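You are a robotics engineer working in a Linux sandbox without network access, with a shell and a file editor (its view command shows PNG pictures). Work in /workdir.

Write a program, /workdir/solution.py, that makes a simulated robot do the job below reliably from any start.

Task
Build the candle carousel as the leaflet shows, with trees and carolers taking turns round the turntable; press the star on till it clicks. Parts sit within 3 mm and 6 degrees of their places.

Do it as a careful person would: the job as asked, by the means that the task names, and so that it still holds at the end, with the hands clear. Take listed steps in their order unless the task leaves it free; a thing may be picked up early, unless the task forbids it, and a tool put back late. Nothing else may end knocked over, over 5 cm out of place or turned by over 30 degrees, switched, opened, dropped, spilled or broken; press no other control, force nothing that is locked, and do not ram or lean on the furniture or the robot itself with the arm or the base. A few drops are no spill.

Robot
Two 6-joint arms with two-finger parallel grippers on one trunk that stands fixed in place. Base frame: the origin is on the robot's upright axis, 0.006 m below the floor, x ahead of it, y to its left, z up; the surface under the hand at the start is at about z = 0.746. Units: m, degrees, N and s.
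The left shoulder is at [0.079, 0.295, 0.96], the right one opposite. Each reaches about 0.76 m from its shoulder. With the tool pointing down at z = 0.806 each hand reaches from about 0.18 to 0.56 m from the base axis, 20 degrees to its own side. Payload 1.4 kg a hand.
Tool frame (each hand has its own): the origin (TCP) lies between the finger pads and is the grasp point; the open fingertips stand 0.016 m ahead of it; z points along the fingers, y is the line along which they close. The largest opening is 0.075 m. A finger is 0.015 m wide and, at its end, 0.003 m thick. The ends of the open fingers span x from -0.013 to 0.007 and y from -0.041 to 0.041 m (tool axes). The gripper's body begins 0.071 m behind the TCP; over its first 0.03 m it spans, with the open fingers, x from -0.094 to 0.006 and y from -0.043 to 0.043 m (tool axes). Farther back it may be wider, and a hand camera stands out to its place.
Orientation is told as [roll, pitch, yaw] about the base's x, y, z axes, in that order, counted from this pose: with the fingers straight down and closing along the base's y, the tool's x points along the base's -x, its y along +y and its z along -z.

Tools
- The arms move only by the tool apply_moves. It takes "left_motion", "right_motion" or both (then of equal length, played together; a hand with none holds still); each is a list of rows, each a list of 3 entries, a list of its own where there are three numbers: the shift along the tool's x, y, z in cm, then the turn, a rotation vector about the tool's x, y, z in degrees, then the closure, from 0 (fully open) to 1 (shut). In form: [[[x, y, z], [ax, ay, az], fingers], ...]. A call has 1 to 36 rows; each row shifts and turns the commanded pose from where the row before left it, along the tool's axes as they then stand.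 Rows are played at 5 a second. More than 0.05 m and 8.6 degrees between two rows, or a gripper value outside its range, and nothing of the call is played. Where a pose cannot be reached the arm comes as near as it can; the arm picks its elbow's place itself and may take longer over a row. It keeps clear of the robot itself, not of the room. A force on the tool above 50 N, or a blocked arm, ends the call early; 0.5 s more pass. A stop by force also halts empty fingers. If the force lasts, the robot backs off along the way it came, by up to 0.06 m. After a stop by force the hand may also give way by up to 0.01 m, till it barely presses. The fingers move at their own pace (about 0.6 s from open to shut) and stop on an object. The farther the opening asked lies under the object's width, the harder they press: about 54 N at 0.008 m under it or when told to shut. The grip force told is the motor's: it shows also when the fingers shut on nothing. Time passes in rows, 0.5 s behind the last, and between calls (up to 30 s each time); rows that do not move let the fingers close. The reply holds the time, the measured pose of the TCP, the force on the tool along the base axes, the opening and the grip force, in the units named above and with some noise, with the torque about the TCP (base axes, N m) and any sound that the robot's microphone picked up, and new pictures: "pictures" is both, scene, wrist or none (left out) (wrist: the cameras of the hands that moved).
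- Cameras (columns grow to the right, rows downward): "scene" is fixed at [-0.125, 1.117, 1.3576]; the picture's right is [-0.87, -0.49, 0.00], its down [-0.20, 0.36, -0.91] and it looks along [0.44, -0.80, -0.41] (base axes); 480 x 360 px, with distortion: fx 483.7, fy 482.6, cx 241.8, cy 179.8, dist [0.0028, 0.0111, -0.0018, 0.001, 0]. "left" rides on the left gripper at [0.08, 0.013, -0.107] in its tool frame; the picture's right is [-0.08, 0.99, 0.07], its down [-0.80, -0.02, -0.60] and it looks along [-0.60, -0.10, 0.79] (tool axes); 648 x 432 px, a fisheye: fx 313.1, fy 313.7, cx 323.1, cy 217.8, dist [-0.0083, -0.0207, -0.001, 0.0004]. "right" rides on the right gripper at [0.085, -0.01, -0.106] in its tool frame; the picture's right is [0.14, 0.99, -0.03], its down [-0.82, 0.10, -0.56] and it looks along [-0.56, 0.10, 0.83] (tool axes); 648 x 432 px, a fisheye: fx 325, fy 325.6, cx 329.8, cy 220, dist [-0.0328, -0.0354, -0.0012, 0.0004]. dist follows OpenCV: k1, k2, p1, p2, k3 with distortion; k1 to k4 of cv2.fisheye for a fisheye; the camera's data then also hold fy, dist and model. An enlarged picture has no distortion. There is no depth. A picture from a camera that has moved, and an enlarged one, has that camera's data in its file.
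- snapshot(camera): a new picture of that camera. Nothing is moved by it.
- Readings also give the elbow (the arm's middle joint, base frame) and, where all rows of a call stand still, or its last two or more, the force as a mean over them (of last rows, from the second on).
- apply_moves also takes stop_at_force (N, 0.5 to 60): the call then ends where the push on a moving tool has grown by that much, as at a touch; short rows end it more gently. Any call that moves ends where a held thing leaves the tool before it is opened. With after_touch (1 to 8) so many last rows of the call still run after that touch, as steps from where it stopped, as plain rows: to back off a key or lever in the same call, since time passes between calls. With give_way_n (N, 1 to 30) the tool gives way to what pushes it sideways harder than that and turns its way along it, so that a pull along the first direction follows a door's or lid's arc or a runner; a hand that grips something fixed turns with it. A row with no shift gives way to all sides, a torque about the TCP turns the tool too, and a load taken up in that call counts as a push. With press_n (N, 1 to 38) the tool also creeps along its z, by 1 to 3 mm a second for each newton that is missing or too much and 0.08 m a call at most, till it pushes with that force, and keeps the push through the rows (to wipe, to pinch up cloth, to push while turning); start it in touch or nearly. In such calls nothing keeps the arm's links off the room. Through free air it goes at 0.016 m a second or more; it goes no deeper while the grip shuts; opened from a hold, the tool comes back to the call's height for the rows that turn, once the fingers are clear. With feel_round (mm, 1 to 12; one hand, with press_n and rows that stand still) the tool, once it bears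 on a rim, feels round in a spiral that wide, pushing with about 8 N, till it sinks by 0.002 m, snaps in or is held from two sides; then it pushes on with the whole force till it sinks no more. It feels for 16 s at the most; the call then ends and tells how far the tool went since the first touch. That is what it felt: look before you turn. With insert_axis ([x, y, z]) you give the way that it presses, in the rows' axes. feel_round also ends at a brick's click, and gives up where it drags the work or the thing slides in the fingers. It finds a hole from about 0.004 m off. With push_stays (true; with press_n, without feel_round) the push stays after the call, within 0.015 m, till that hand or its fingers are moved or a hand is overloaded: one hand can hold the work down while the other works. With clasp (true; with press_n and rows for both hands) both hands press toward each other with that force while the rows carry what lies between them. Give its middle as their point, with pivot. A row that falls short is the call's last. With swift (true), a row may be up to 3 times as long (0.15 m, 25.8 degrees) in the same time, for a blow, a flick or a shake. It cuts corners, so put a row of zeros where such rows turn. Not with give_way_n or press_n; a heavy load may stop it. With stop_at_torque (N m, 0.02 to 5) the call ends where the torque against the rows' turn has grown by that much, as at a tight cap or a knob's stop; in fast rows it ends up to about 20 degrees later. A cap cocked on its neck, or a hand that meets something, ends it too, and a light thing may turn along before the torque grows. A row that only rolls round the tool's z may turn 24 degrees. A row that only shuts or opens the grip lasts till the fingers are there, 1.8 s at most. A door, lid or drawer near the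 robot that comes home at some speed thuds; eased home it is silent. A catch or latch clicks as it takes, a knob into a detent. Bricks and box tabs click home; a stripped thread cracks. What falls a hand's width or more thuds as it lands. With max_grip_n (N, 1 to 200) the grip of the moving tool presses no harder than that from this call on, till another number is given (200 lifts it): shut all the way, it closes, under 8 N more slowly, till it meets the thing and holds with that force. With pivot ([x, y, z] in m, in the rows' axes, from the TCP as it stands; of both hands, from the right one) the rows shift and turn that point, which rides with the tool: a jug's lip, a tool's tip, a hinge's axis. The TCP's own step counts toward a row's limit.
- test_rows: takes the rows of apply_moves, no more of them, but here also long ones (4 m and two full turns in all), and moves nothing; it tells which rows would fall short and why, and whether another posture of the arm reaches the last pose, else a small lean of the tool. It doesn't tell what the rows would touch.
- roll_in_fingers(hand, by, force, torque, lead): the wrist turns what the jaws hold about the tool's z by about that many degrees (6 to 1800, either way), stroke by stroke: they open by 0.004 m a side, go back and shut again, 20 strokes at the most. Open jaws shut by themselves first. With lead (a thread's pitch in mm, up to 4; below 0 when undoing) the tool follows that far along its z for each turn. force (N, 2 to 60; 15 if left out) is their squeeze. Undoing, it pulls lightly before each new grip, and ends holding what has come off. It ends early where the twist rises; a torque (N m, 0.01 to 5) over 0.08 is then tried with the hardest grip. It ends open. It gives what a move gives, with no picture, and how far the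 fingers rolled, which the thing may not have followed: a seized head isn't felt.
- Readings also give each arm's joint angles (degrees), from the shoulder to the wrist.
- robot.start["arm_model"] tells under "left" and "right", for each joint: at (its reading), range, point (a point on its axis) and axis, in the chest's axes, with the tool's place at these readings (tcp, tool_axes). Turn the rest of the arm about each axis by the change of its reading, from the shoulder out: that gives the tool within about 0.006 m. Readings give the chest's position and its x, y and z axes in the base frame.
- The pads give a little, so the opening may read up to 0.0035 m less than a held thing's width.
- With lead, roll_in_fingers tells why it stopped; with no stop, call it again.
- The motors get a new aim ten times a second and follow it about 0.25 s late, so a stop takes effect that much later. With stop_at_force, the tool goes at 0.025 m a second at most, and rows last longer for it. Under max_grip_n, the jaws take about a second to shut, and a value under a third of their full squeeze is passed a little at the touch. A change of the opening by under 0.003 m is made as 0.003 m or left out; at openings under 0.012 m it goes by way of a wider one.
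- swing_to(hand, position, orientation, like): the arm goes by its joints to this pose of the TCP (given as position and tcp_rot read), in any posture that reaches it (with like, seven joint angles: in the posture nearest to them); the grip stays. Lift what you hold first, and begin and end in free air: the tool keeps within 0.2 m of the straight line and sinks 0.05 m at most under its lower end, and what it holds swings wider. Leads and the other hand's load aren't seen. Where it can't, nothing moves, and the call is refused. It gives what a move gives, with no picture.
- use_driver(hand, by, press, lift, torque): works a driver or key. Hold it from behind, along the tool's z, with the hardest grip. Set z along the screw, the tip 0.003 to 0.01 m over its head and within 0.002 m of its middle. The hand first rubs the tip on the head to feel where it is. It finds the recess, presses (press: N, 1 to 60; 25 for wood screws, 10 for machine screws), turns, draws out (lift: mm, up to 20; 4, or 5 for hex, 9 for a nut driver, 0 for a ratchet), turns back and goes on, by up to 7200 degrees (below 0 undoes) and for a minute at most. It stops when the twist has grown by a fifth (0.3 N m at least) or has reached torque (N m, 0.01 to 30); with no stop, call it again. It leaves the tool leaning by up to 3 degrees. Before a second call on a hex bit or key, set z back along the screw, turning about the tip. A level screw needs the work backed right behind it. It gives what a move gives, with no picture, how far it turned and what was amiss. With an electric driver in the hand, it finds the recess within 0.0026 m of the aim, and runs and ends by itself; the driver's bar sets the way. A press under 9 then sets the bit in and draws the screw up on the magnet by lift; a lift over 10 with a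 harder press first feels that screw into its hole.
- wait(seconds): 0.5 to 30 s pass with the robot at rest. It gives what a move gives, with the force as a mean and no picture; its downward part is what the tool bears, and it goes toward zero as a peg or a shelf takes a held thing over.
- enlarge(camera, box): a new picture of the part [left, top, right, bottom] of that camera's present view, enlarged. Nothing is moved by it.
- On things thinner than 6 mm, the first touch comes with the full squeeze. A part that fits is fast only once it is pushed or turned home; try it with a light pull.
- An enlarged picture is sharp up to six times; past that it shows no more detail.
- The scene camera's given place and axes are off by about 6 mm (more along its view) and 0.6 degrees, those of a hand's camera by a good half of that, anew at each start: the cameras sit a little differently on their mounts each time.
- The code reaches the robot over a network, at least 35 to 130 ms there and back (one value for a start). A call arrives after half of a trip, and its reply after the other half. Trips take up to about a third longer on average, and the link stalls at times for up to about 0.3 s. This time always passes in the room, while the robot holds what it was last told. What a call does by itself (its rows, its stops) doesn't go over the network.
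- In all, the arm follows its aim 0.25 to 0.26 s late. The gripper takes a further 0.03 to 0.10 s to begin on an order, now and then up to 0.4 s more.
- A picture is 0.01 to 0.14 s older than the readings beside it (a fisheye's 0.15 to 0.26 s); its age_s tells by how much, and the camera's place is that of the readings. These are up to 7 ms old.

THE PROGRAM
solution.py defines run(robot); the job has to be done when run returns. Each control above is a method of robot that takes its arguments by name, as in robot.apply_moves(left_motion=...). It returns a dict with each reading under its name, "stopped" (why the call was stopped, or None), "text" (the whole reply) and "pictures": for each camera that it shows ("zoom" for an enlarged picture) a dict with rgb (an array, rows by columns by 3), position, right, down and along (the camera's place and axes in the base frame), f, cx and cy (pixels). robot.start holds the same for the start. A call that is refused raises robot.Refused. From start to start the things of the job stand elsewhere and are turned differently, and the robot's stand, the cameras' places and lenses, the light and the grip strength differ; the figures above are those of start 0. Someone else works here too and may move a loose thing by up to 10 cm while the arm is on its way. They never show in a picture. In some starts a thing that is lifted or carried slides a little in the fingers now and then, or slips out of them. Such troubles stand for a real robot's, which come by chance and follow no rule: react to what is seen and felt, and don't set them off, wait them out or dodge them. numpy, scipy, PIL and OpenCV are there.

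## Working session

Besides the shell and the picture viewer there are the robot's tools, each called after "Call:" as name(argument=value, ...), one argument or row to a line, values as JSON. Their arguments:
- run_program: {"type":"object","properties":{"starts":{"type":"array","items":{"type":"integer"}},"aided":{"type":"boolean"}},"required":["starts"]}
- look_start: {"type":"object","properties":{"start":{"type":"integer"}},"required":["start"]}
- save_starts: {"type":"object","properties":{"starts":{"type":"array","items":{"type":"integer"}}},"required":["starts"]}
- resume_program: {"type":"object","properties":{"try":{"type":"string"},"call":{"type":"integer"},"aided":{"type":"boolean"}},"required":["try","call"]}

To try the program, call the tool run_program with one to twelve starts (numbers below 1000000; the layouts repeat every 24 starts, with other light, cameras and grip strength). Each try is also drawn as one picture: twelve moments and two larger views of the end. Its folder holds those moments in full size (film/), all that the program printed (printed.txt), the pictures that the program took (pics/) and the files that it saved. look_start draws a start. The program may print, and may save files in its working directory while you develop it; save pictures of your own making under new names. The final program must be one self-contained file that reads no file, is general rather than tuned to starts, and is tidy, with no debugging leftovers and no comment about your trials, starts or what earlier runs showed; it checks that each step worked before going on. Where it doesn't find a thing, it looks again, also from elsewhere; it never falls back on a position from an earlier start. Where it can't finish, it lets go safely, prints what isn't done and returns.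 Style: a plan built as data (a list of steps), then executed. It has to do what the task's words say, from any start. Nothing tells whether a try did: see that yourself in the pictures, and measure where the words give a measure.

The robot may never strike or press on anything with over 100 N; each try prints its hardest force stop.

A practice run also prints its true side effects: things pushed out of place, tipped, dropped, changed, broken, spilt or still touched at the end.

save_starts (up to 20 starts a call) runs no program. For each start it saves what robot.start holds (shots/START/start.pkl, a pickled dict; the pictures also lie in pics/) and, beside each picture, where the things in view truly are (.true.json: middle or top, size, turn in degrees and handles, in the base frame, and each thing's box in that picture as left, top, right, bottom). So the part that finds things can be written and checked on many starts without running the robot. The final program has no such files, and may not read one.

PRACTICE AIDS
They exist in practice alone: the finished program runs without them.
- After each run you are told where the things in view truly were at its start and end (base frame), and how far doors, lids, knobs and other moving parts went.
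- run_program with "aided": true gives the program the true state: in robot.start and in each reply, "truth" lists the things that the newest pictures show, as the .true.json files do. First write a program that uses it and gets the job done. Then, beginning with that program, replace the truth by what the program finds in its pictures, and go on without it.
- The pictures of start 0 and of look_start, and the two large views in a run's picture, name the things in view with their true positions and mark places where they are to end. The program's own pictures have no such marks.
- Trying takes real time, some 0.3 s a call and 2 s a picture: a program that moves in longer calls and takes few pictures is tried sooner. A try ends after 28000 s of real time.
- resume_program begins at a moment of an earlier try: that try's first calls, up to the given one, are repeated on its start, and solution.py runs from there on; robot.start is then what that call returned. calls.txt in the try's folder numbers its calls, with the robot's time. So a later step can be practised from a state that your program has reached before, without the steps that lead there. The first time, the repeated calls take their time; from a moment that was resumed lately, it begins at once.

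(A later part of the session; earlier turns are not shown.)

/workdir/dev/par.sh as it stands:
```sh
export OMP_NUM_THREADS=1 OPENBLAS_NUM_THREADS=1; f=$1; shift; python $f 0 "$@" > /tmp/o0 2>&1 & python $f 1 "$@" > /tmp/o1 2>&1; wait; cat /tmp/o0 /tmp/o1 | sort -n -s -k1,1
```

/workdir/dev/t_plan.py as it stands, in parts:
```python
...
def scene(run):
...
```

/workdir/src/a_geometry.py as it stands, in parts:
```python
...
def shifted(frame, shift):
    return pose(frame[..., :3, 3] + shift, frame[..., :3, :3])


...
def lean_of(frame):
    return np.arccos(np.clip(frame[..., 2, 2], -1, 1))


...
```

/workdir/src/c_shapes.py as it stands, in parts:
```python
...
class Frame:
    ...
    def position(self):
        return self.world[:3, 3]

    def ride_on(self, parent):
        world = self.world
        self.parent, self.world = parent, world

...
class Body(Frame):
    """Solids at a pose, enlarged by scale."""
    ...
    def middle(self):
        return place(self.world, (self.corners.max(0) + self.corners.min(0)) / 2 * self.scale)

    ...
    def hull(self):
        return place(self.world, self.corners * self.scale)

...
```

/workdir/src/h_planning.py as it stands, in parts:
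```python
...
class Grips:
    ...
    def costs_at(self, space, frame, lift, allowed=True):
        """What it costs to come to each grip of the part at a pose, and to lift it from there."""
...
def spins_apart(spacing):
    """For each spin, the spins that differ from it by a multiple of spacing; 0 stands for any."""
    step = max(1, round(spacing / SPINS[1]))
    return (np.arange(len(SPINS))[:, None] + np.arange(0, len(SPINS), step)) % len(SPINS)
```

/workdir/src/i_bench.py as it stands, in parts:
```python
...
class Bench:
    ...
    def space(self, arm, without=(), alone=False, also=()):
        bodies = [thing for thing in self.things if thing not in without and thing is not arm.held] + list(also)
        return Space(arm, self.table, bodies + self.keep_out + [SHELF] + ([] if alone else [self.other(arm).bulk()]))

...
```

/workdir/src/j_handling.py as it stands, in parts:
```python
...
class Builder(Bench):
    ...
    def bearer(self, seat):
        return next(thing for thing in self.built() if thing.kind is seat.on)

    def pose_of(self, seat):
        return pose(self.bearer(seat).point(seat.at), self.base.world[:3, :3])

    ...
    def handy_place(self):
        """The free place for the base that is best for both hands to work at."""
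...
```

```bash
cd /workdir; cat src/f_arms.py
```

```text
# ---------------------------------------------------------------- the arms

WIDEST = 0.075
FINGER = np.array([[16, -5.3, 0, 3], [-8.2, -26.8, 0.6, 6.7], [-55, -66, 3.6, 25.7], [-66, -96, 3.6, 28]])
HAND_BALLS = np.array([(x, y, -80, 17) for x in (-4, -24, -44, -64, -84) for y in (-33, -11, 11, 33)]
                      + [(-44, 0, z, 36) for z in (-105, -135, -165, -195)]
                      + [(x, 0, -115, 13) for x in (0, 15, 30, 45, 60)]) * MM
LINK_BALLS = {0: [(0, 0, -60, 50), (10, 0, 0, 55)],
              1: [(0, 0, 55, 45), (0, 0, 110, 42), (0, 0, 160, 42), (0, 0, 210, 45), (0, 0, 264, 55)],
              2: [(x, 0, 60, 45) for x in (45, 95, 145, 195, 245)],
              3: [(40, 0, -20, 40), (68, 0, -74, 48)]}
PALM = box((-98, 10), (-70, 70), (-100, -60))
SHELF = Body(None, [box((-80, 160), (-432, 432), (798, 862))])
STIFFNESS = np.array([80, 80, 80, 10, 10, 10])
FRICTION = np.array([0.15, 0.32, 0.22, 0.18, 0.21, 0.15]) * DEG
BACKLASH = np.array([0.14, 0, 0, 0, 0.07, 0.1]) * DEG
TOUCH = 3.0
USUAL_ERRORS = np.array([0, 0, 0, 0, 0, 0, 0.8, 0.15]) * DEG
ERROR_SPREAD = np.array([0.5, 0.6, 0.8, 2.2, 2, 1.5, 0.4, 0.15]) * DEG


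@lru_cache(64)
def finger_solids(opening_mm):
    """The fingers' three pieces each; the rows of FINGER are z, rear x, inner y and outer y."""
    return [Block([(x, side * (opening_mm / 2 + y), z) for z, rear, *faces in rows for x in (rear, 6.5) for y in faces])
            for rows in zip(FINGER, FINGER[1:]) for side in (-1, 1)]


@lru_cache(64)
def finger_balls(opening_mm):
    balls = []
    for z in (13.5, 8, 2, -5, -13, -22, -33, -46, -62):
        rear, inner, outer = (np.interp(-z, -FINGER[:, 0], column) for column in FINGER.T[1:])
        radius = (outer - inner) / 2 + 0.8
        for x in np.linspace(rear + 0.7 * radius, 6.5 - 0.7 * radius, int((6.5 - rear) / (radius + 5)) + 1):
            balls += [(x, side * (opening_mm + inner + outer) / 2, z, radius) for side in (-1, 1)]
    return np.array(balls) * MM


def gripper(tool, opening):
    return Body(None, finger_solids(round(opening / MM, 1)) + [PALM], parent=tool)


class Arm:
    """One arm: its readings, its commands, and where its tool truly is.

    Joint angles are true ones unless they are called the motors'.
    """

    def __init__(self, robot, hand):
        self.robot, self.hand = robot, hand
        self.errors, self.drift = USUAL_ERRORS.copy(), np.zeros(6)
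        self.held, self.grasp, self.heard = None, pose(), ""
        self.play_taken, self.strain = np.zeros((2, 6))
        self.motors = self.motors_in(robot.start)
        self.read(robot.start)
        self.aim, self.asked_opening = self.motors, self.opening
        self.camera_data = robot.start["pictures"][hand]
        self.mount = inverse(tool_pose(hand, self.motors)) @ camera_pose(self.camera_data)

    def slack(self, motors):
        """What the true joint angles have over the motors': offsets and the wrist's droop."""
        result = np.zeros_like(motors) + self.errors[:6] + self.drift
        result[..., 3] -= self.errors[6] * np.sin(motors[..., 1:4].sum(-1))
        result[..., 4] -= self.errors[7] * np.tanh(motors[..., 4] / 0.15)
        return result

    def motors_in(self, reply):
        axes = Rotation.from_euler("xyz", reply[f"{self.hand}_tcp_rot"], degrees=True).as_matrix() @ FINGERS_DOWN
        return joints_for(self.hand, pose(reply[f"{self.hand}_position"], axes))[0]

    def note_motors(self, motors):
        self.play_taken = np.clip(self.play_taken + motors - self.motors, -BACKLASH, BACKLASH)
        self.motors = motors

    def read(self, reply):
        self.note_motors(self.motors_in(reply))
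        self.opening = reply[f"{self.hand}_opening"]
        self.force = np.array(reply[f"{self.hand}_contact_force"])
        self.refresh()

    def refresh(self):
        self.joints = self.motors + self.slack(self.motors) - self.play_taken
        self.tool = Frame(tool_pose(self.hand, self.joints))
        if self.held:
            self.held.parent = self.tool

    def trust_tool(self):
        """Take the tool's frame, as a fit has left it, to be true."""
        joints = joints_for(self.hand, self.tool.world)[0]
        self.drift, self.joints = self.drift + joints - self.joints, joints

    def solve(self, tools):
        """Joint angles for tool poses, and the room (rad) that is left to the end of the arm's range."""
        joints, stretch = joints_for(self.hand, tools)
        motors = joints - self.slack(joints)
        room = np.minimum(motors - JOINT_RANGE[:, 0], JOINT_RANGE[:, 1] - motors).min(-1)
        return joints, np.minimum(room, stretch)

    def hand_balls(self, opening):
        camera = np.r_[place(self.mount, [0, 0, -0.012]), 0.026]
        return np.r_[finger_balls(round(opening / MM)), HAND_BALLS, [camera]]

    def balls(self, joints, opening, links=(2, 3), load=None):
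        """Centres and radii of balls round the hand, these links, and points of a load in the tool's frame."""
        frames = forward(self.hand, joints)
        sets = [(6, self.hand_balls(opening))] + [(k, np.array(LINK_BALLS[k]) * MM) for k in links]
        if load is not None:
            sets.append((6, np.c_[load, np.full(len(load), 2 * MM)]))
        centres = np.concatenate([place(frames[..., k, :, :], balls[:, :3]) for k, balls in sets], -2)
        return centres, np.concatenate([balls[:, 3] for _, balls in sets])

    def own_gap(self, joints):
        """How far the fingertips and the camera stay from the arm's own foot and upper arm."""
        frames = forward(self.hand, joints)
        tips = place(frames[..., 6, :, :], [self.mount[:3, 3], (0, 0.03, 0), (0, -0.03, 0)])
        gaps = []
        for k in (0, 1):
            balls = np.array(LINK_BALLS[k]) * MM
            centres = place(frames[..., k, :, :], balls[:, :3])
            gaps.append((norm(tips[..., None, :] - centres[..., None, :, :]) - balls[:, 3]).min((-1, -2)))
        return np.minimum(*gaps) - 0.03

    def bulk(self, joints=None, opening=None):
        joints = self.joints if joints is None else joints
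        return Body(None, [Balls(*self.balls(joints, opening or self.opening, LINK_BALLS))])

    def load(self):
        return None if self.held is None else place(self.held.local, self.held.skeleton())

    def sweep(self, goals):
        """Bodies that stand for the room that the arm needs at these postures and on its way to the first."""
        way = np.linspace(self.joints, goals[0], 4)
        raised = self.solve(shifted(tool_pose(self.hand, way), 0.09 * UP))[0]
        return [self.bulk(joints, WIDEST) for joints in np.r_[goals[1:], way, raised]]

    def rests(self):
        """Postures to wait in, each farther out to the side than the one before."""
        side = np.sign(SHOULDER[self.hand][1])
        first = self.solve(hand_pose((0.34, side * 0.3, 1.01), -side * 35 * DEG, 20 * DEG))[0]
        return first + np.outer((0, 25 * DEG, 50 * DEG), (side, 0, 0, 0, 0, 0))

    def outlook(self, tool):
        """A stand-in for the picture that the camera takes with the open hand at this frame."""
        return Picture(self.camera_data, Frame(self.mount, tool), [gripper(tool, WIDEST), SHELF])

    def picture(self, points=None):
        """A picture from the hand's camera; with points, an enlarged one that just takes them in."""
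        whole = self.outlook(self.tool)
        if points is None:
            data = self.robot.snapshot(camera=self.hand)["pictures"][self.hand]
        else:
            pixels = np.clip(whole.pixels(points), 0, whole.size)
            side = int(np.clip(np.ptp(pixels, axis=0).max() + 30, 108, 360))
            corner = np.clip((pixels.max(0) + pixels.min(0) - side) / 2, 0, whole.size - 1 - side).astype(int)
            window = [*corner.tolist(), *(corner + side).tolist()]
            data = self.robot.enlarge(camera=self.hand, box=window)["pictures"]["zoom"]
        return Picture(data, whole.camera, [gripper(self.tool, self.opening), SHELF])

    def send(self, aims, openings):
        """Play one call's rows. Rows count from the last aim, so what is taken for that is corrected afterwards."""
        tools = tool_pose(self.hand, np.r_[[self.aim], aims])
        rows = [[(100 * step[:3, 3]).tolist(), (turn_of(step[:3, :3]) / DEG).tolist(), float(ramp(opening, WIDEST, 0))]
                for step, opening in zip(inverse(tools[:-1]) @ tools[1:], openings)]
        reply = self.robot.apply_moves(**{f"{self.hand}_motion": rows})
        for aim in aims - self.strain:
            self.note_motors(np.clip(self.motors, aim - FRICTION, aim + FRICTION))
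        expected, force = tool_pose(self.hand, self.motors), self.force
        self.read(reply)
        self.heard += str(reply.get("heard") or "")
        if reply["stopped"]:
            self.aim, self.strain = self.motors, np.zeros(6)
            raise Trouble(f"the {self.hand} arm was {reply['stopped']}")
        surprise = twist_between(expected, tool_pose(self.hand, self.motors)) * (norm([force, self.force]).max() < TOUCH)
        gains = np.maximum(np.repeat([0.25, 0.12], 3), ramp(norm(surprise[:3]), 5 * MM, 12 * MM))
        self.aim = joints_for(self.hand, nudged(tools[-1], gains * surprise))[0]

    def play(self, targets, last_opening=None):
        """Take the motors to these angles, a row each, with aims that make up for friction and backlash."""
        aims, lead = [self.aim], 0
        for target, before in zip(targets, [self.motors - self.play_taken, *targets]):
            lead = np.clip(lead + (target - before) / (0.12 * DEG), -1, 1)
            aim = target + self.strain + lead * (FRICTION + BACKLASH) + (1 - np.abs(lead)) * self.play_taken
            aims += list(np.linspace(aims[-1], aim, 2 + int(self.lengths([aims[-1], aim])[0] / 0.048))[1:])
        openings = [self.asked_opening] * len(aims)
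        if last_opening is not None:
            self.asked_opening = openings[-1] = last_opening
        for first in range(1, len(aims), 36):
            self.send(np.array(aims[first:first + 36]), openings[first:first + 36])

    def lengths(self, path):
        """The length of each step of a path of joint angles, with turns counted as lengths too."""
        tools = tool_pose(self.hand, path)
        steps = inverse(tools[:-1]) @ tools[1:]
        return np.maximum(norm(steps[:, :3, 3]), 0.34 * norm(turn_of(steps[:, :3, :3])))

    def follow(self, legs, speeds):
        """Go along legs of joint angles, each begun and ended gently."""
        targets = [self.motors - self.play_taken]
        for leg, speed in zip(legs, speeds):
            corners = np.r_[targets[-1:], self.motors_for(np.atleast_2d(leg))]
            fine = np.concatenate([np.linspace(a, b, 12) for a, b in zip(corners, corners[1:])])
            rows = np.r_[0, np.cumsum(self.lengths(fine) / (speed / 5) + 1e-9)]
            shares = np.r_[0.45, np.ones(int(np.ceil(max(rows[-1] - 0.9, 0)))), 0.45]
            marks = np.cumsum(shares) * rows[-1] / shares.sum()
            targets += list(np.stack([np.interp(marks, rows, column) for column in fine.T], 1))
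        self.play(targets[1:] + targets[-1:])

    def motors_for(self, joints):
        return joints - self.slack(joints - self.slack(joints))

    def glide(self, goal, speed=0.06):
        """Take the tool along a straight line to a pose."""
        twist = twist_between(self.tool.world, goal)
        tools = np.array([nudged(self.tool.world, share * twist) for share in np.linspace(0.125, 1, 8)])
        self.follow([self.solve(tools)[0]], [speed])

    def miss(self, goal, points):
        """How far points of the tool are from where they would be at the goal; heights count less."""
        return norm((place(goal, points) - place(self.tool.world, points)) * [1, 1, 0.4]).max()

    def home_in(self, goal, points=(0, 0, 0), tolerance=MM, tries=4):
        """Aim anew till these points of the tool are where they would be at the goal."""
        for _ in range(tries):
            if self.miss(goal, points) > tolerance:
                self.play([self.motors_for(self.solve(goal)[0])] * 2)

    def bear(self, force, point):
        """From the next move on, wind the joints' springs up so that they exert a force at a point."""
        self.strain = jacobian(self.hand, self.joints, point)[:3].T @ force / STIFFNESS

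    def set_fingers(self, opening):
        """Stop pushing on what the hand touches, and then move the fingers."""
        self.strain = np.zeros(6)
        self.play([self.motors - self.play_taken] * 3, opening)
```

```bash
cd /workdir; cat src/e_pictures.py; cat dev/ck.py dev/s.sh dev/mksol.sh dev/harness.py dev/ed.py; ls runs
```

```text
# ---------------------------------------------------------------- pictures and model fitting

DIRECTIONS = 12
TABLE_HUE = np.array([0.04, 0.47])


def camera_pose(data):
    axes = np.array([data["right"], data["down"], data["along"]], float).T
    return pose(data["position"], Rotation.from_matrix(axes).as_matrix())


class Picture:
    """A camera's picture, with the frame of the camera that took it."""

    def __init__(self, data, camera, screens=()):
        self.rgb = np.asarray(data["rgb"])
        self.camera = camera
        self.size = np.array(self.rgb.shape[1::-1])
        self.focal = np.array([data["f"], data.get("fy", data["f"])])
        self.centre = np.array([data["cx"], data["cy"]])
        self.lens = np.asarray(data["dist"]) if data.get("model") == "fisheye" else None
        self.screens = list(screens)
        self.cache = {}

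    def _bent(self, angle):
        return angle * np.polyval(np.r_[self.lens[::-1], 1], angle ** 2)

    def pixels(self, points):
        local = place(inverse(self.camera.world), points)
        if self.lens is None:
            return self.centre + self.focal * local[..., :2] / np.maximum(local[..., 2:], 1e-4)
        angle = np.minimum(np.arctan2(norm(local[..., :2]), local[..., 2]), 1.35)
        return self.centre + self.focal * unit(local[..., :2]) * self._bent(angle)[..., None]

    def rays(self, pixels):
        flat = (np.asarray(pixels, float) - self.centre) / self.focal
        angle = np.arctan(norm(flat)) if self.lens is None else norm(flat)
        for _ in range(0 if self.lens is None else 8):
            angle = np.minimum(angle + norm(flat) - self._bent(angle), 1.5)
        local = np.concatenate([unit(flat) * np.sin(angle)[..., None], np.cos(angle)[..., None]], -1)
        return local @ self.camera.world[:3, :3].T

    def on_level(self, pixels, height):
        rays, eye = self.rays(pixels), self.camera.position
        return eye + rays * (height - eye[2]) / np.minimum(rays[..., 2:], -0.05)

    def covers(self, points, margin=3):
        pixels = self.pixels(points)
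        ahead = unit(points - self.camera.position) @ self.camera.world[:3, 2] > np.cos(56 * DEG)
        return ahead & ((pixels > margin) & (pixels < self.size - 1 - margin)).all(-1)

    def shows(self, points, bodies):
        seen = self.covers(points)
        for body in list(bodies) + self.screens:
            if seen.any():
                seen[seen] = ~body.hides(points[seen], self.camera.position)
        return seen

    def grain(self, point):
        """The length that one pixel covers at a point."""
        way = point - self.camera.position
        return (norm(way) if self.lens is not None else abs(way @ self.camera.world[:3, 2])) / self.focal[0]

    def level_for(self, length, point):
        """The coarsest level of the pyramid whose pixels cover no more than a length."""
        return int(np.clip(np.log2(length / self.grain(point)), 0, 3))

    def colours(self):
        """For each named colour, how much of it each pixel has; "free" marks those that no screen covers."""
        if "colours" not in self.cache:
            pixels = np.stack(grid(np.arange(4, self.size[1], 8), np.arange(4, self.size[0], 8))[::-1], 1)
            free = self.shows(self.camera.position + 0.45 * self.rays(pixels), [])
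            free = free.reshape(self.size[::-1] // 8).astype(np.float32)
            red, green, blue = cv2.split(np.log(cv2.GaussianBlur(self.rgb.astype(np.float32), (0, 0), 1.0) + 6))
            hues, table = np.stack([red - green, green - blue], -1), TABLE_HUE
            for _ in range(5):
                weights = free * np.exp(-(norm(hues[4::8, 4::8] - table) / 0.08) ** 2) + 1e-9
                table = np.average(hues[4::8, 4::8], (0, 1), np.stack([weights] * 2, -1))
            warmth, yellow = np.moveaxis(hues - table, -1, 0)
            around = cv2.GaussianBlur(free * blue[4::8, 4::8], (0, 0), 6) / (cv2.GaussianBlur(free, (0, 0), 6) + 1e-6)
            light = blue - cv2.resize(around, tuple(self.size))
            self.cache["colours"] = {
                "green": ramp(warmth, -0.04, -0.28), "red": ramp(warmth, 0.42, 0.75),
                "wood": ramp(warmth, 0.05, 0.2) * ramp(warmth, 0.75, 0.55), "warm": ramp(warmth, 0.1, 0.2),
                "yellow": ramp(yellow - 0.5 * np.abs(warmth - 0.35), 0, 0.8) * ramp(warmth, 0.05, 0.2),
                "white": ramp(light - yellow, 0, 0.8) * ramp(warmth, 0.5, 0.3),
                "dark": ramp(light + yellow, 0.1, -0.7) * ramp(warmth, -0.15, 0) * ramp(warmth, 0.75, 0.55),
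                "unscreened": cv2.resize(cv2.erode(free, None), tuple(self.size))}
            self.blank([])
        return self.cache["colours"]

    def blank(self, bodies):
        """Leave the colours of just these bodies out of later searches."""
        free = self.colours()["free"] = self.colours()["unscreened"].copy()
        for body in bodies:
            for corners in (place(body.world, solid.corners * body.scale) for solid in body.solids):
                if self.covers(corners).any():
                    cv2.fillConvexPoly(free, cv2.convexHull(np.rint(self.pixels(corners)).astype(np.int32)), 0)

    def sample(self, colour, points):
        """How much of a colour the points show, and whether they are in sight.

        The colour "spokes" stands for edges that run toward the middle of the points.
        """
        pixels = self.pixels(points)
        columns, rows = np.moveaxis(np.clip(np.rint(pixels), 0, self.size - 1).astype(int), -1, 0)
        seen = self.colours()["free"][rows, columns] * (columns % (self.size[0] - 1) > 0) * (rows % (self.size[1] - 1) > 0)
        if colour == "spokes":
            across = (pixels - pixels.sum(-2, keepdims=True) / max(pixels.shape[-2], 1))[..., ::-1] * [1, -1]
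            return 3 * self.edge_score(pixels, across, 0) * seen, seen
        return self.colours()[colour][rows, columns] * seen, seen

    def slopes(self, level):
        """Colour gradients at a level of the pyramid, in units of the picture's noise."""
        if ("slopes", level) not in self.cache:
            image = self.rgb.astype(np.float32)
            for _ in range(level):
                image = cv2.pyrDown(image)
            image = np.log(cv2.GaussianBlur(image, (0, 0), 1.0 if level == 0 else 0.6) + 30)
            image = image @ np.array([[0.33, 1, 0.4], [0.33, -1, 0.4], [0.33, 0, -0.8]], np.float32)
            slopes = np.stack([cv2.Sobel(image, -1, 1, 0), cv2.Sobel(image, -1, 0, 1)]) / 8
            noise = 1.48 * np.median(np.abs(slopes[:, ::3, ::3]), axis=(0, 1, 2))
            self.cache["slopes", level] = slopes / np.clip(noise, 0.002, 0.008).astype(np.float32)
        return self.cache["slopes", level]

    def edge_maps(self, level):
        """For each direction of an edge's normal, how well each pixel lies on such an edge."""
        if ("maps", level) not in self.cache:
            gx, gy = self.slopes(level)
            a, b = (cv2.GaussianBlur(m.sum(-1), (0, 0), 0.6) for m in (gx * gx - gy * gy, 2 * gx * gy))
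            size, angle = np.hypot(a, b) ** 0.5, np.arctan2(b, a) / 2
            columns, rows = np.meshgrid(*(np.arange(n, dtype=np.float32) for n in size.shape[::-1]))
            beside = [cv2.remap(size, columns + s * np.cos(angle), rows + s * np.sin(angle), cv2.INTER_LINEAR)
                      for s in (-1, 1, -3, 3)]
            crest = np.maximum(size - np.minimum(beside[2], beside[3]) - 1, 0) * (size >= np.maximum(*beside[:2]))
            crest = crest ** 2 / (crest ** 2 + 9)
            maps = [crest * np.maximum(np.cos(2 * (angle - np.pi * k / DIRECTIONS)), 0) ** 3 for k in range(DIRECTIONS)]
            self.cache["maps", level] = np.array([cv2.GaussianBlur(m, (0, 0), 1.0) * 2.5 for m in maps])
        return self.cache["maps", level]

    def edge_score(self, pixels, normals, level):
        """How well points with these normals lie on edges, from 0 to about 1 each."""
        maps = self.edge_maps(level)
        bins = np.rint(np.arctan2(normals[..., 1], normals[..., 0]) / np.pi * DIRECTIONS).astype(int) % DIRECTIONS
        at = np.clip(np.rint(pixels / 2 ** level).astype(int), 0, np.array(maps.shape[:0:-1]) - 1)
        return maps[bins, at[..., 1], at[..., 0]]

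    def edges_near(self, pixels, normals, reach):
        """Offsets (pixels) and weights of the strongest edges along each normal."""
        level = int(np.clip(np.log2(reach / 6), 0, 3))
        half = int(np.ceil(reach / 2 ** level)) + 1
        tangents = normals[:, ::-1] * [-1, 1]
        spots = (pixels[:, None, None] / 2 ** level + np.arange(-half, half + 1)[:, None, None] * normals[:, None, None]
                 + np.array([-2.0, 0, 2.0])[:, None] * tangents[:, None, None])
        spots = spots.reshape(len(pixels), -1, 2).astype(np.float32)
        gx, gy = (cv2.remap(s, spots, None, cv2.INTER_LINEAR).reshape(len(pixels), -1, 3, 3).mean(2)
                  for s in self.slopes(level))
        across = norm(gx * normals[:, :1, None] + gy * normals[:, 1:, None])
        skew = norm(gx * tangents[:, :1, None] + gy * tangents[:, 1:, None])[:, 1:-1]
        before, here, after = across[:, :-2], across[:, 1:-1], across[:, 2:]
        size = np.maximum(here - 1.5 * skew - 1, 0) * ((here > before) & (here >= after))
        offsets = np.arange(1 - half, half) + 0.5 * (after - before) / np.maximum(2 * here - before - after, 1e-6)
        best = np.argsort(-size, axis=1)[:, :3]
        size = np.take_along_axis(size, best, 1)
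        return np.take_along_axis(offsets, best, 1) * 2 ** level * (size > 0), size / (size + 3)


class Trace:
    """The edges of a body that a picture should show."""

    def __init__(self, picture, body, others=(), spacing=6):
        self.picture, self.body = picture, body
        step = max(spacing * picture.grain(body.position), 0.6 * MM)
        points, directions, outward = body.outline(picture.camera.position, step)
        seen = picture.shows(points + SKIN * outward, [body] + [b for b in others if b is not body])
        self.local = place(inverse(body.world), points[seen])
        self.directions = directions[seen] @ body.world[:3, :3]
        self.update()

    def update(self):
        self.points = place(self.body.world, self.local)
        self.pixels = self.picture.pixels(self.points)
        ahead = self.picture.pixels(place(self.body.world, self.local + 1e-5 * self.directions))
        self.normals = unit(ahead - self.pixels)[:, ::-1] * [1, -1]

    def match(self, reach):
        """Note the edges within reach (m) of each point, and how a shift of the point moves it over them."""
        self.pull = np.stack([((self.picture.pixels(self.points + 1e-5 * axis) - self.pixels) * self.normals).sum(1)
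                              for axis in np.eye(3)], 1) / 1e-5
        self.reach = max(reach * np.median(norm(self.pull)), 2.5)
        self.offsets, self.weights = self.picture.edges_near(self.pixels, self.normals, self.reach)

    def support(self, slack=0.35 * MM):
        """For each point, how clearly an edge lies on it."""
        if not len(self.points):
            return np.zeros(0)
        self.update()
        self.match(2 * slack)
        return (np.minimum(2 * self.weights, 1) * (np.abs(self.offsets) < self.reach / 2.2)).max(1)


def rarity(normals):
    """Weights that give edges of a rare direction more say."""
    weights = 1 / (0.25 + ((normals @ normals.T) ** 8).mean(1))
    return weights / weights.sum()


def leeway(frame, shift, angle, pivot=None, axes=None):
    """One-sigma twists of a frame, as columns: shifts along and turns about axes through pivot."""
    axes = np.eye(3) if axes is None else axes
    arm = np.zeros(3) if pivot is None else frame.position - pivot
    twists = [np.r_[size * axis, 0, 0, 0] for size, axis in zip(np.broadcast_to(shift, 3), axes.T) if size]
    twists += [size * np.r_[np.cross(axis, arm), axis] for size, axis in zip(np.broadcast_to(angle, 3), axes.T) if size]
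    return np.array(twists).T


class Fit:
    """Moves the loose frames, within their leeway, till the bodies' edges lie on those of the pictures."""

    def __init__(self, pictures, bodies, loose, others=()):
        self.pictures, self.bodies, self.loose = pictures, bodies, loose
        self.others = list(dict.fromkeys(list(bodies) + list(others)))
        ends = np.cumsum([0] + [twists.shape[1] for twists in loose.values()])
        self.columns = {frame: slice(a, b) for frame, a, b in zip(loose, ends, ends[1:])}
        self.moved, self.outset = np.zeros(ends[-1]), {frame: frame.local for frame in loose}
        self.stiffness = np.eye(ends[-1])
        self.traces, self.score = [], 0.0

    def trace(self, reach):
        traces = [Trace(picture, body, self.others) for picture in self.pictures for body in self.bodies]
        self.traces = [trace for trace in traces if len(trace.points) > 3]
        for trace in self.traces:
            trace.match(reach)
        return bool(self.traces)

    def motion(self, points, frame, against):
        """How points riding on frame move against another frame, for each free parameter."""
        result = np.zeros((len(points), 3, len(self.moved)))
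        for sign, chain in ((1, frame.chain()), (-1, against.chain())):
            for link in (link for link in chain if link in self.loose):
                twists = self.loose[link]
                swing = np.cross(twists[3:].T[None], (points - link.position)[:, None])
                result[:, :, self.columns[link]] += sign * (twists[:3] + swing.transpose(0, 2, 1))
        return result

    def apply(self, step):
        for frame in sorted(self.loose, key=lambda frame: -len(frame.chain())):
            frame.world = nudged(frame.world, self.loose[frame] @ step[self.columns[frame]])
        self.moved += step

    def seek(self, picture, bodies, reach):
        """Slide the bodies together over a picture, by up to reach (m), to where they fit best."""
        traces = [Trace(picture, body, self.others) for body in bodies]
        points, pixels, normals = (np.concatenate([getattr(t, name) for t in traces])
                                   for name in ("points", "pixels", "normals"))
        if len(points) < 10:
            return self
        middle, thin = points.mean(0), slice(None, None, 1 + len(points) // 400)
        span = reach / picture.grain(middle)
        level = picture.level_for(min(reach / 6, 0.9 * MM), middle)
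        steps = np.arange(-np.ceil(span / 2 ** level), np.ceil(span / 2 ** level) + 1) * 2 ** level
        shifts = np.stack(np.meshgrid(steps, steps), -1).reshape(-1, 2)
        scores = picture.edge_score(pixels[thin] + shifts[:, None], normals[thin], level) @ rarity(normals[thin])
        best = shifts[np.argmax(scores * (1 - 0.15 * (norm(shifts) / span) ** 2))]
        self.score = scores.max()
        slope = (picture.pixels(middle + 1e-5 * np.eye(3)) - picture.pixels(middle)).T / 1e-5
        effect = slope @ self.motion(middle[None], bodies[0], picture.camera)[0]
        gain = np.linalg.solve(self.stiffness, effect.T)
        self.apply(gain @ np.linalg.solve(effect @ gain + 0.25 * np.eye(2), best))
        self.stiffness += effect.T @ effect / 4 ** level
        return self

    def try_spins(self, body):
        """Turn a body about its own axis to where it fits best."""
        trials, count = [], 18 if body.kind.period else 1
        for body.world in body.world @ spun(np.arange(count) / count * body.kind.period):
            traces = [Trace(picture, body) for picture in self.pictures]
            scores = [t.picture.edge_score(t.pixels, t.normals, t.picture.level_for(MM, body.position)) for t in traces]
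            trials.append((np.concatenate(scores + [np.zeros(5)]).mean(), body.world))
        body.world = max(trials, key=lambda trial: trial[0])[1]
        return self

    def settle(self, *reaches):
        """Refine with edges looked for within each of these distances (m) in turn."""
        for reach in reaches:
            if not self.trace(reach):
                break
            effect = np.concatenate([np.einsum("ni,nik->nk", t.pull, self.motion(t.points, t.body, t.picture.camera))
                                     for t in self.traces])
            offsets, weights = (np.concatenate([getattr(t, name) for t in self.traces]) for name in ("offsets", "weights"))
            spans = np.concatenate([np.full(len(t.points), t.reach) for t in self.traces])
            step = np.zeros(len(self.moved))
            for share in (0.5, 0.4, 0.33, 0.27, 0.22, 0.2):
                width = np.maximum(share * spans, 0.6)
                belief = weights * np.exp(-0.5 * ((offsets - (effect @ step)[:, None]) / width[:, None]) ** 2)
                total = belief.sum(1) + 1e-9
                weighted = effect.T * total / (total + 0.15) / (2 * width) ** 2
                self.stiffness = weighted @ effect + np.eye(len(step))
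                step = np.linalg.solve(self.stiffness, weighted @ ((belief * offsets).sum(1) / total) - self.moved)
            self.apply(step)
        return self

    def undo(self):
        for frame, local in self.outset.items():
            frame.local = local

    def support(self, *bodies):
        """The share of the bodies' visible edges that the pictures bear out."""
        return np.concatenate([np.zeros(5)] + [t.support() for t in self.traces if t.body in bodies]).mean()

    def misses(self, body):
        """Whether the pictures should show a body well, but show neither its edges nor its colours."""
        clear = [t.picture for t in self.traces if t.body is body and share_in_sight(t.picture, body, self.others) > 0.7]
        return bool(clear) and (self.support(body) < body.kind.contrast
                                and paint_score(clear, body.kind.marks, body.world[None], body.scale)[0] < 0.15)
from viz import *
class R: pass
def at(run,n,calls):
    """state at checkpoint n, and the pictures of these calls as seen from the arms in that state"""
    B=restore(run,n,R()); L=read_log(run); P=[]
    for i in calls:
        _,k,rep,*_=L[i]; a=B.arms[k['camera']=='right']; d=list(rep['pictures'].values())[0]; d=dict(d,rgb=cv2.imread(d['file'])[...,::-1].copy())
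        o=B.other(a); P.append(Picture(d,Frame(a.mount,a.tool),[gripper(a.tool,a.opening),SHELF,o.bulk(),gripper(o.tool,o.opening)]))
    return B,P
def replay(run,n,until=None):
    import load
    r=Replay.__new__(Replay); r.log=read_log(run); r.n=n; r.t=0; r.until=until or len(r.log)-1
    load._L.robot=r; return restore(run,n,r),r
#!/bin/sh
# s.sh run from to : notes in a range ; s.sh run : headlines
if [ -z "$2" ]; then grep -v '^[0-9]* t[0-9]*  ' /workdir/runs/$1*/notes.txt | grep -v ' look \| SEATED \| MOVE ' | cut -c1-200; else awk -v a=$2 -v b=$3 '($1+0>=a && $1+0<=b) || !($1+0>0)' /workdir/runs/$1/notes.txt | cut -c1-${4:-170}; fi
#!/bin/sh
# usage: mksol.sh [run call firststep [laststep [rounds]]]   (firststep 0 = with recovery)
mkdir -p /workdir/frozen; D=$(mktemp -d /workdir/frozen/XXXXXX); cp /workdir/src/*.py $D; chmod 755 $D
cat > /workdir/solution.py <<X
import os; os.environ['OPENBLAS_NUM_THREADS']='1'; os.environ['SRC']='$D'
import sys; sys.path.insert(0,'/workdir/dev')
import load as L, traceback
def run(robot):
    robot=L.begin(robot,${2:-0}); RUN='$1'; L.RESUMED=L.restore(RUN,${2:-0},robot) if RUN else L.Builder(robot)
    if RUN: L.Builder.__init__=lambda *a: None
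    L.FRUITLESS_ROUNDS=${5:-4}; inner=L.carry_out; first=[${3:-0}]
    def carry_out(b,steps,m):
        k,first[0]=first[0],0
        return inner(b,steps[k:${4:-99}] if len(steps)>1 else steps,m)
    L.carry_out=carry_out
    try: L.run(robot)
    except Exception: L.note('CRASH',traceback.format_exc()[-900:])
    L.note('END'); L.checkpoint(L.RESUMED)
X
"""Recording and replaying of robot calls."""
import pickle,glob,time,os,numpy as np,cv2
def strip(r):
    r=dict(r); r['pictures']={c:{k:v for k,v in d.items() if k!='rgb'} for c,d in r['pictures'].items()}; return r
class Recorder:
    def __init__(s,robot,n=0):
        s._r=robot; s.start=robot.start; s.Refused=robot.Refused; s._f=open('rec.pkl','wb'); s.n=n; s.t=0; s.last=robot.start; s.truth=robot.start.get('truth'); s._put('start',{'n':n},robot.start)
    def _put(s,n,k,r): pickle.dump((n,k,r if isinstance(r,str) else strip(r),time.time(),time.process_time()),s._f); s._f.flush()
    def __getattr__(s,name):
        def f(**k):
            s.n+=1
            try: r=getattr(s._r,name)(**k)
            except s.Refused as e: s._put(name,k,str(e)); raise
            s._put(name,k,r)
            if 'left_position' in r: s.last=r; s.t=r['time']
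            return r
        return f
def read_log(run):
    d=sorted(glob.glob(f'/workdir/runs/{run}*'))[0]; out=[]
    with open(d+'/rec.pkl','rb') as f:
        while True:
            try: out.append(pickle.load(f))
            except (EOFError,pickle.UnpicklingError): break
    files={}
    for p in sorted(glob.glob(d+'/pics/*.png'),key=lambda p:int(os.path.basename(p).split('_')[0])): files.setdefault(os.path.basename(p)[:-4].split('_')[1],[]).append(p)
    for n,k,r,*_ in out:
        if not isinstance(r,str):
            for c,pic in r['pictures'].items(): pic['file']=files[c].pop(0) if files.get(c) else None
    return [('pad',{},'pad',*out[0][3:])]*out[0][1].get('n',0)+out
class End(BaseException): pass
class Replay:
    class Refused(Exception): pass
    def __init__(s,run,until=None):
        s.log=read_log(run); s.n=0; s.t=0; s.start=s.last=s._load(s.log[0][2]); s.until=until or len(s.log)-1; s.truth=s.start.get('truth')
    def _load(s,r):
        r=dict(r); r['pictures']={c:dict(d,rgb=cv2.imread(d['file'])[...,::-1].copy()) for c,d in r['pictures'].items()}; return r
    def __getattr__(s,name):
        def f(**k):
            if s.n>=s.until: raise End()
            s.n+=1; n,kk,r,*_=s.log[s.n]
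            if n!=name: print('DIVERGED at',s.n,n,name); raise End()
            if isinstance(r,str): raise s.Refused(r)
            if 'left_position' in r: s.last=r; s.t=r['time']
            return s._load(r)
        return f
import glob
def F(p): return glob.glob('/workdir/src/'+p+'*')[0] if len(p)==1 else p
def sub(p,a,b,new):
    p=F(p); s=open(p).read(); assert s.count(a)==1,(a,s.count(a)); i=s.index(a); j=s.index(b,i+1) if b else len(s); open(p,'w').write(s[:i]+new+s[j:])
def rep(p,a,b):
    p=F(p); s=open(p).read(); assert s.count(a)==1,(a,s.count(a)); open(p,'w').write(s.replace(a,b))
003_start1
004_start1
005_start0
006_start0
007_start0
007_start1
007_start5
008_start20
008_start6
009_start20
010_start11
010_start20
011_start0
011_start1
011_start10
011_start11
011_start2
011_start3
011_start4
011_start5
011_start6
011_start7
011_start8
011_start9
012_start10
012_start7
013_start7
014_start12
014_start13
014_start14
014_start15
014_start16
014_start17
014_start18
014_start19
014_start20
014_start21
014_start22
014_start23
015_start2
016_start2
017_start2
018_start2
019_start0
019_start1
020_start18
020_start2
020_start20
020_start3
020_start4
020_start5
```

```bash
cd /workdir/dev; cat t_find.py; cat fake.py; cat load.py; cat viz.py; cat truth.py | head -40; ls ../shots | head -50 | tr '\n' ' '; ls ../shots/3; cat ../shots/3/*scene*.true.json | head -c 2500
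```

```text
from viz import *
D=pickle.load(open('survey.pkl','rb'))
KINDS=[(TURNTABLE,1),(CROSS,1),(FAN,1),(PILLAR,4),(CANDLE,4),(SPINDLE,1),(TREE,2),(CAROLER,2),(STAR,1)]
def true(d,k):
    T0=d['truth'][0]; off=d['base'][:3,3]-(T0['centre'][:2]+T0['foot_top_z'][:1])
    return np.array([t['centre']+off for t in d['truth'] if k.name in t['name']]).reshape(-1,3)
if __name__=='__main__':
  for run,d in D.items():
    x,y=grid(np.arange(.13,.68,.004),np.arange(-.6,.6,.004)); spots=np.c_[x,y,x*0+d['table']+.004]; spots=spots[norm(spots-d['base'][:3,3])>.11]; print(run); t0=time.time()
    for k,n in KINDS:
        f=likely_poses(d['P'],k,spots,d['scale'],n+1); T=true(d,k)
        print(k.name[:4],' '.join(f"{s:.2f}/{min(99,norm(T-place(P[0],k.solids[0].middle)).min()*1000) if len(T) else 0:.0f}" for s,P in f),end=' | ')
    print(round(time.time()-t0,1))
    for p in d['P']: p.cache={}
"""A robot that only has kinematics."""
from load import *
class Fake:
    class Refused(Exception): pass
    def __init__(s,start):
        s.start=pickle.load(open(f'/workdir/shots/{start}/start.pkl','rb')); s.last=dict(s.start); s.t=0; s.n=0; s.pics=0
        s.aim={h:pose(s.start[h+'_position'],Rotation.from_euler('xyz',s.start[h+'_tcp_rot'],degrees=True).as_matrix()@FINGERS_DOWN) for h in HANDS}; s.trail=[]
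    def apply_moves(s,**k):
        s.n+=1
        for h in HANDS:
            for sh,rv,g in k.get(h+'_motion',[]):
                assert norm(sh)<=5 and norm(rv)<=8.6,(sh,rv)
                s.aim[h]=s.aim[h]@pose(np.array(sh)/100,turn(np.array(rv)*DEG)); s.last[h+'_opening']=.075*(1-g); s.t+=.2
            s.last[h+'_position']=s.aim[h][:3,3]; s.last[h+'_tcp_rot']=Rotation.from_matrix(s.aim[h][:3,:3]@FINGERS_DOWN).as_euler('xyz',degrees=True)
        s.t+=.6; return dict(s.last)
import glob,sys,pickle,json,time,os
for _f in sorted(glob.glob(os.environ.get('SRC','/workdir/src')+'/*.py')): exec(compile(open(_f).read(),_f,'exec'))
np.set_printoptions(precision=2,suppress=True,linewidth=170)
UNITS=np.array([MM]*3+[DEG]*3)
class _L: robot=None; f=None
def note(*a):
    def fmt(x):
        if isinstance(x,(float,np.floating)): return f'{x:.2f}'
        if isinstance(x,np.ndarray): return '['+' '.join(f'{v:.1f}' for v in x.ravel())+']'
        if isinstance(x,(list,tuple)): return '('+' '.join(map(fmt,x))+')'
        return str(x)
    s=(f'{_L.robot.n} t{_L.robot.t:.0f} ' if _L.robot else '')+' '.join(map(fmt,a))
    print(s,file=_L.f,flush=True)
import io,traceback
def _fixed():
    d={k.name:k for k in list(KIT)+[BASE,RACK]}; d['SHELF']=SHELF
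    for k in list(KIT)+[BASE,RACK]: d[k.name+'.solids']=k.solids
    for i,st in enumerate(PLAN):
        for j,s in enumerate(st.seats): d.setdefault(f'seat.{s.kind.name}.{j}',s)
    return d
def checkpoint(B):
    if _L.f is None: return
    ids={id(v):k for k,v in _fixed().items()}; ids[id(_L.robot)]='robot'
    class P(pickle.Pickler):
        def persistent_id(s,o): return ids.get(id(o))
    with open(f'ck_{_L.robot.n}.pkl','wb') as f: P(f).dump(B)
def restore(run,n,robot):
    d=_fixed(); d['robot']=robot
    class P(pickle.Unpickler):
        def persistent_load(s,k): return d[k]
    B=P(open(f'/workdir/runs/{run}/ck_{n}.pkl','rb')).load()
    if not hasattr(B,'calibrated'): B.calibrated=True
    for a in B.arms:
        if not hasattr(a,'strain'): a.strain=np.zeros(6)
        if not hasattr(a,'camera_data'): a.camera_data=pickle.load(open('/workdir/shots/2/start.pkl','rb'))['pictures'][a.hand]
    return B
def begin(robot,n=0):
    from harness import Recorder
    _L.robot=Recorder(robot,n); _L.f=open('notes.txt','w'); return _L.robot
from load import *
def draw(pic,bodies,others=(),up=1,gain=None,crop=False):
    im=pic.rgb.astype(np.float32); g=gain or min(2.5,200/np.percentile(im,98)); im=np.clip(im*g,0,255).astype(np.uint8)
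    im=cv2.resize(im,None,fx=up,fy=up,interpolation=cv2.INTER_CUBIC); allp=[]
    for b in bodies:
        t=Trace(pic,b,list(bodies)+list(others),spacing=5/up)
        for p,s in zip(t.pixels,t.support()):
            q=(p+.5)*up-.5; allp.append(q)
            cv2.circle(im,(int(q[0]*16),int(q[1]*16)),12,(0,255,255) if s>.4 else (60,60,255),-1,cv2.LINE_AA,4)
    if crop and allp:
        a=np.maximum(np.min(allp,0)-25,0).astype(int); b=(np.max(allp,0)+25).astype(int); im=im[a[1]:b[1],a[0]:b[0]]
    return im
def sheet(ims,cols=3,w=None,out='/tmp/m.png',labels=None):
    if w: ims=[cv2.resize(i,None,fx=w/max(i.shape[:2]),fy=w/max(i.shape[:2]),interpolation=cv2.INTER_AREA) for i in ims]
    W=max(i.shape[1] for i in ims);H=max(i.shape[0] for i in ims)
    S=np.zeros((H*((len(ims)+cols-1)//cols),W*min(cols,len(ims)),3),np.uint8)
    for k,i in enumerate(ims):
        y,x=k//cols*H,k%cols*W; S[y:y+i.shape[0],x:x+i.shape[1]]=i
        cv2.putText(S,str(labels[k] if labels else k),(x+3,y+14),0,.45,(255,255,0),1,cv2.LINE_AA)
    cv2.imwrite(out,S[...,::-1])
def read_tool(r,h): return pose(r[h+'_position'],Rotation.from_euler('xyz',r[h+'_tcp_rot'],degrees=True).as_matrix()@FINGERS_DOWN)
def xviews(run):
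    log=pickle.load(open(f'/workdir/runs/{run}/log.pkl','rb')); out=[]; last=None; cams={}
    for i,(name,k,r,cmd) in enumerate(log):
        if 'left_position' in r: last=r; cams={}
        for c,d in r['pictures'].items():
            h=k['camera'] if c=='zoom' else c
            if h=='scene': continue
            if h not in cams: cams[h]=Frame(camera_pose(d))
            p=Picture(d,cams[h]); p.hand=h; p.call=i; p.reading=last; p.told=camera_pose(d); p.tool=read_tool(last,h); p.cmd=cmd; p.zoom=c=='zoom'; out.append(p)
    return log,out
class PairFit(Fit):
    def __init__(s,pairs,loose,others=()):
        super().__init__([],[],loose,others); s.pairs=pairs
    def trace(s,reach):
        s.traces=[t for t in (Trace(p,b,s.others) for p,b in s.pairs) if len(t.points)>3]
        for t in s.traces: t.match(reach)
        return bool(s.traces)
def fit_shape(make,par,free,items,reaches=(1.5*MM,1*MM,.6*MM,.4*MM,.4*MM),sig=1.0,others=()):
    """items: list of (pairs of picture and body, loose dict). make(par, body)."""
    par=dict(par); p0=dict(par)
    for reach in reaches:
        n=len(free); H=np.eye(n)/sig**2; g=-np.array([par[k]-p0[k] for k in free])/sig**2; back=[]
        for pairs,loose in items:
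            for pic,body in pairs: body.solids=make(par,body)
            F=PairFit(pairs,loose,others).settle(reach); A=[];B=[];R=[];W=[]
            for pic,body in pairs:
                step=max(4*pic.grain(body.position),.3*MM); eye=pic.camera.position; sol=body.solids
                P,D,O=body.outline(eye,step); seen=pic.shows(P+SKIN*O,[body]+list(others))
                if seen.sum()<5: continue
                t=Trace(pic,body); t.local=place(inverse(body.world),P[seen]); t.directions=D[seen]@body.world[:3,:3]; t.update(); t.match(reach)
                J=[]
                for k in free:
                    body.solids=make({**par,k:par[k]+1e-5},body); Q=body.outline(eye,step)[0]
                    J.append(((Q-P)[seen]*t.pull).sum(1)/1e-5 if len(Q)==len(P) and np.abs(Q-P).max()<1e-5 else np.zeros(seen.sum()))
                body.solids=sol; wd=max(t.reach*.35,.7)
                b=t.weights*np.exp(-.5*(t.offsets/wd)**2); tot=b.sum(1)+1e-9
                A.append(np.array(J).T); B.append(np.einsum('ni,nik->nk',t.pull,F.motion(t.points,body,pic.camera))); R.append(t.offsets[np.arange(len(b)),b.argmax(1)]); W.append(tot/(tot+.15)/(2*wd)**2)
            if not A: continue
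            A,B,R,W=map(np.concatenate,(A,B,R,W)); BB=np.linalg.inv((B.T*W)@B+np.eye(B.shape[1])); AB=(A.T*W)@B
            H+=(A.T*W)@A-AB@BB@AB.T; g+=(A.T*W)@R-AB@BB@((B.T*W)@R); back.append((F,BB,AB,(B.T*W)@R))
        d=np.linalg.solve(H,g)
        for k,v in zip(free,d): par[k]+=v
        for F,BB,AB,b in back: F.apply(BB@(b-AB.T@d))
    sd=np.sqrt(np.diag(np.linalg.inv(H)))
    for pairs,_ in items:
        for pic,body in pairs: body.solids=make(par,body)
    print(','.join(f'{k}={par[k]:.2f}'+('?' if s>.15 else '') for k,s in zip(free,sd)))
    return par
U=np.array([MM]*3+[DEG]*3)
from harness import *
def load_run(run):
    r=Replay(run); B=Bench(r)
    if r.log[1][0]=='swing_to' and not hasattr(Arm,'wake'):
        for a in B.arms: a.read(r.swing_to()); a.aim=a.motors
    B.get_bearings(); P={}
    for i in range(r.n+1,len(r.log)):
        n,k,rep,*_=r.log[i]
        if 'left_position' in rep:
            for a in B.arms:
                if a.hand+'_motion' in k: a.read(rep)
        else:
            a=B.arms[k['camera']=='right']; d=list(r._load(rep)['pictures'].values())[0]
            P[i]=Picture(d,Frame(a.mount,a.tool),[a.gripper(),SHELF]); P[i].hand=a.hand
    return B,P,r
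import json,glob,numpy as np
def truth(s):
    out={}
    for f in glob.glob(f'/workdir/shots/{s}/pics/*.true.json'):
        for t in json.load(open(f))['things']:
            t=dict(t); t.pop('box',None)
            out[(t['name'],tuple(t.get('centre',t.get('top'))))]=t
    return list(out.values())
if __name__=='__main__':
    import collections
    by=collections.defaultdict(list)
    for s in range(40):
        for t in truth(s): by[t['name']].append((s,t))
    for n,l in by.items():
        c=np.array([t['centre'] for s,t in l]); sz=np.array([t['size'] for s,t in l])
        print(n,len(l),'c',c.min(0),c.max(0),'size',sz.min(0),sz.max(0),'tilt',[(s,t['tilt']) for s,t in l if t['tilt']], set(k for s,t in l for k in t))
    for s,t in by['carousel base']: print(s,t['centre'],t['size'],t['yaw'],t['foot_top_z'])
0 1 10 11 12 13 14 15 16 17 18 19 2 20 21 22 23 24 25 26 27 28 29 3 30 31 32 33 34 35 36 37 38 39 4 5 6 7 8 9 pics
start.pklcat: '../shots/3/*scene*.true.json': No such file or directory
```

```bash
cd /workdir/dev; cat > t_star.py <<'X'
from t_plan import *
runs=[r for r in D if len(sys.argv)<3 or r[9:] in sys.argv[2:]]
for run in runs[int(sys.argv[1])::2]:
    B=scene(run); B.base.world=shifted(B.base.world,B.handy_place())
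    st=[t for t in B.things if t.kind is STAR]
    if not st: print(run[9:],'none'); continue
    st=st[0]
    B.things=[t for t in B.things if t.kind in (BASE,RACK,STAR)]
    for step in PLAN[4:11]:
        for s in step.seats:
            b=Body(s.kind,s.kind.solids,B.scale,B.pose_of(s)); b.ride_on(B.bearer(s)); B.things.append(b)
    W=st.world; g=grips_for(STAR,B.scale)
    msg=f"{run[9:]} pos {np.round(st.middle[:2],3)} h {(st.hull()[:,2].min()-B.table)/MM:.0f} lean {lean_of(W)/DEG:.0f} head {np.arctan2(W[1,2],W[0,2])/DEG:.0f} xz {np.arcsin(W[2,0])/DEG:.0f} yz {np.arcsin(W[2,1])/DEG:.0f} base {np.round(B.base.position[:2],2)}"
    for a in B.arms:
        sp=B.space(a,[st],alone=True)
        c1=g.costs+g.costs_at(sp,W,40*MM); c2=g.costs+g.costs_at(sp,B.pose_of(TOP),30*MM)[:,spins_apart(45*DEG)].min(2)
        tl=np.tile(np.arange(-144,145,8),2)
        f=lambda c: (lambda t:(t.min(),t.max()) if len(t) else None)(tl[np.isfinite(c).any(1)])
        msg+=f" | {a.hand[0]} pick {f(c1)} seat {f(c2)} {np.min(c1+c2-np.nan_to_num(g.costs,posinf=0)):.1f}"
    print(msg.replace('np.int64',''),flush=True)
X
sh par.sh t_star.py
```

```text
0 pos [0.3  0.23] h 3 lean 98 head 12 xz -82 yz 1 base [ 0.39 -0.02] | l pick ((72), (104)) seat ((-64), (88)) 3.1 | r pick None seat ((24), (88)) inf
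1 pos [0.35 0.41] h 4 lean 95 head 80 xz -85 yz -2 base [0.44 0.09] | l pick ((-120), (136)) seat ((-64), (88)) 5.3 | r pick None seat ((40), (96)) inf
2 pos [0.3  0.22] h 4 lean 99 head -70 xz -78 yz 8 base [0.38 0.01] | l pick ((-112), (128)) seat ((-72), (80)) inf | r pick None seat ((24), (88)) inf
3 pos [0.22 0.3 ] h 5 lean 94 head -176 xz -6 yz 83 base [ 0.39 -0.03] | l pick None seat ((-72), (80)) inf | r pick None seat ((24), (88)) inf
4 pos [0.48 0.24] h -3 lean 100 head -120 xz 20 yz 67 base [ 0.41 -0.07] | l pick None seat ((24), (88)) inf | r pick None seat ((-64), (88)) inf
5 pos [0.31 0.19] h 1 lean 0 head -139 xz -0 yz -0 base [0.39 0.02] | l pick ((8), (24)) seat ((-48), (88)) 1.7 | r pick None seat ((-64), (88)) inf
6 pos [0.44 0.29] h 3 lean 100 head -71 xz -79 yz 4 base [0.43 0.08] | l pick None seat ((24), (88)) inf | r pick None seat ((-64), (96)) inf
8 pos [0.22 0.31] h -0 lean 96 head -69 xz -61 yz 28 base [ 0.41 -0.01] | l pick None seat ((-72), (88)) inf | r pick None seat ((24), (88)) inf
9 pos [0.41 0.22] h -3 lean 98 head -68 xz 35 yz 54 base [ 0.41 -0.05] | l pick None seat ((-72), (88)) inf | r pick None seat ((16), (88)) inf
10 pos [ 0.68 -0.2 ] h -2 lean 102 head 93 xz -54 yz 33 base [0.42 0.07] | l pick None seat ((-72), (88)) inf | r pick None seat ((32), (88)) inf
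11 pos [0.43 0.29] h 3 lean 97 head -151 xz 72 yz 16 base [ 0.36 -0.06] | l pick ((-112), (-56)) seat ((-64), (80)) 4.5 | r pick None seat ((-64), (80)) inf
12 pos [0.36 0.48] h 2 lean 100 head 15 xz 76 yz 9 base [0.43 0.13] | l pick ((88), (120)) seat ((16), (88)) 12.4 | r pick None seat ((-64), (96)) inf
13 pos [ 0.23 -0.12] h -3 lean 103 head 74 xz -21 yz 65 base [ 0.39 -0.02] | l pick None seat ((24), (88)) inf | r pick None seat ((-64), (80)) inf
14 pos [0.42 0.24] h 3 lean 99 head -3 xz -78 yz 8 base [ 0.38 -0.04] | l pick ((96), (128)) seat ((-64), (80)) inf | r pick None seat ((16), (88)) inf
15 pos [0.42 0.14] h 4 lean 97 head 118 xz -72 yz 17 base [ 0.39 -0.03] | l pick ((-96), (-56)) seat ((24), (88)) inf | r pick None seat ((-64), (80)) inf
16 pos [0.38 0.27] h 2 lean 1 head 173 xz -1 yz -0 base [ 0.4  -0.04] | l pick None seat ((-64), (96)) inf | r pick None seat ((24), (96)) inf
17 pos [ 0.41 -0.28] h 5 lean 95 head 60 xz 34 yz -56 base [0.37 0.  ] | l pick None seat ((-72), (80)) inf | r pick ((-128), (-128)) seat ((-64), (80)) inf
18 pos [0.45 0.21] h 4 lean 96 head 39 xz -84 yz -2 base [ 0.39 -0.04] | l pick ((96), (136)) seat ((24), (96)) inf | r pick None seat ((-64), (88)) inf
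19 pos [0.34 0.29] h 3 lean 102 head 59 xz 61 yz 26 base [0.41 0.06] | l pick ((-128), (144)) seat ((16), (88)) inf | r pick ((144), (144)) seat ((-64), (96)) inf
20 pos [0.21 0.41] h 0 lean 96 head -150 xz -49 yz 40 base [0.4  0.07] | l pick None seat ((24), (96)) inf | r pick None seat ((-64), (88)) inf
21 pos [0.37 0.08] h 3 lean 102 head -152 xz -74 yz 11 base [ 0.33 -0.11] | l pick ((-120), (120)) seat ((-56), (80)) inf | r pick ((-96), (-64)) seat ((-72), (80)) inf
22 pos [ 0.42 -0.3 ] h 5 lean 0 head -45 xz 0 yz 0 base [ 0.39 -0.03] | l pick None seat ((24), (88)) inf | r pick ((-48), (40)) seat ((-64), (80)) 1.8
23 pos [0.21 0.34] h 4 lean 94 head -162 xz 82 yz 7 base [0.4  0.03] | l pick None seat ((-64), (88)) inf | r pick None seat ((24), (88)) inf
```

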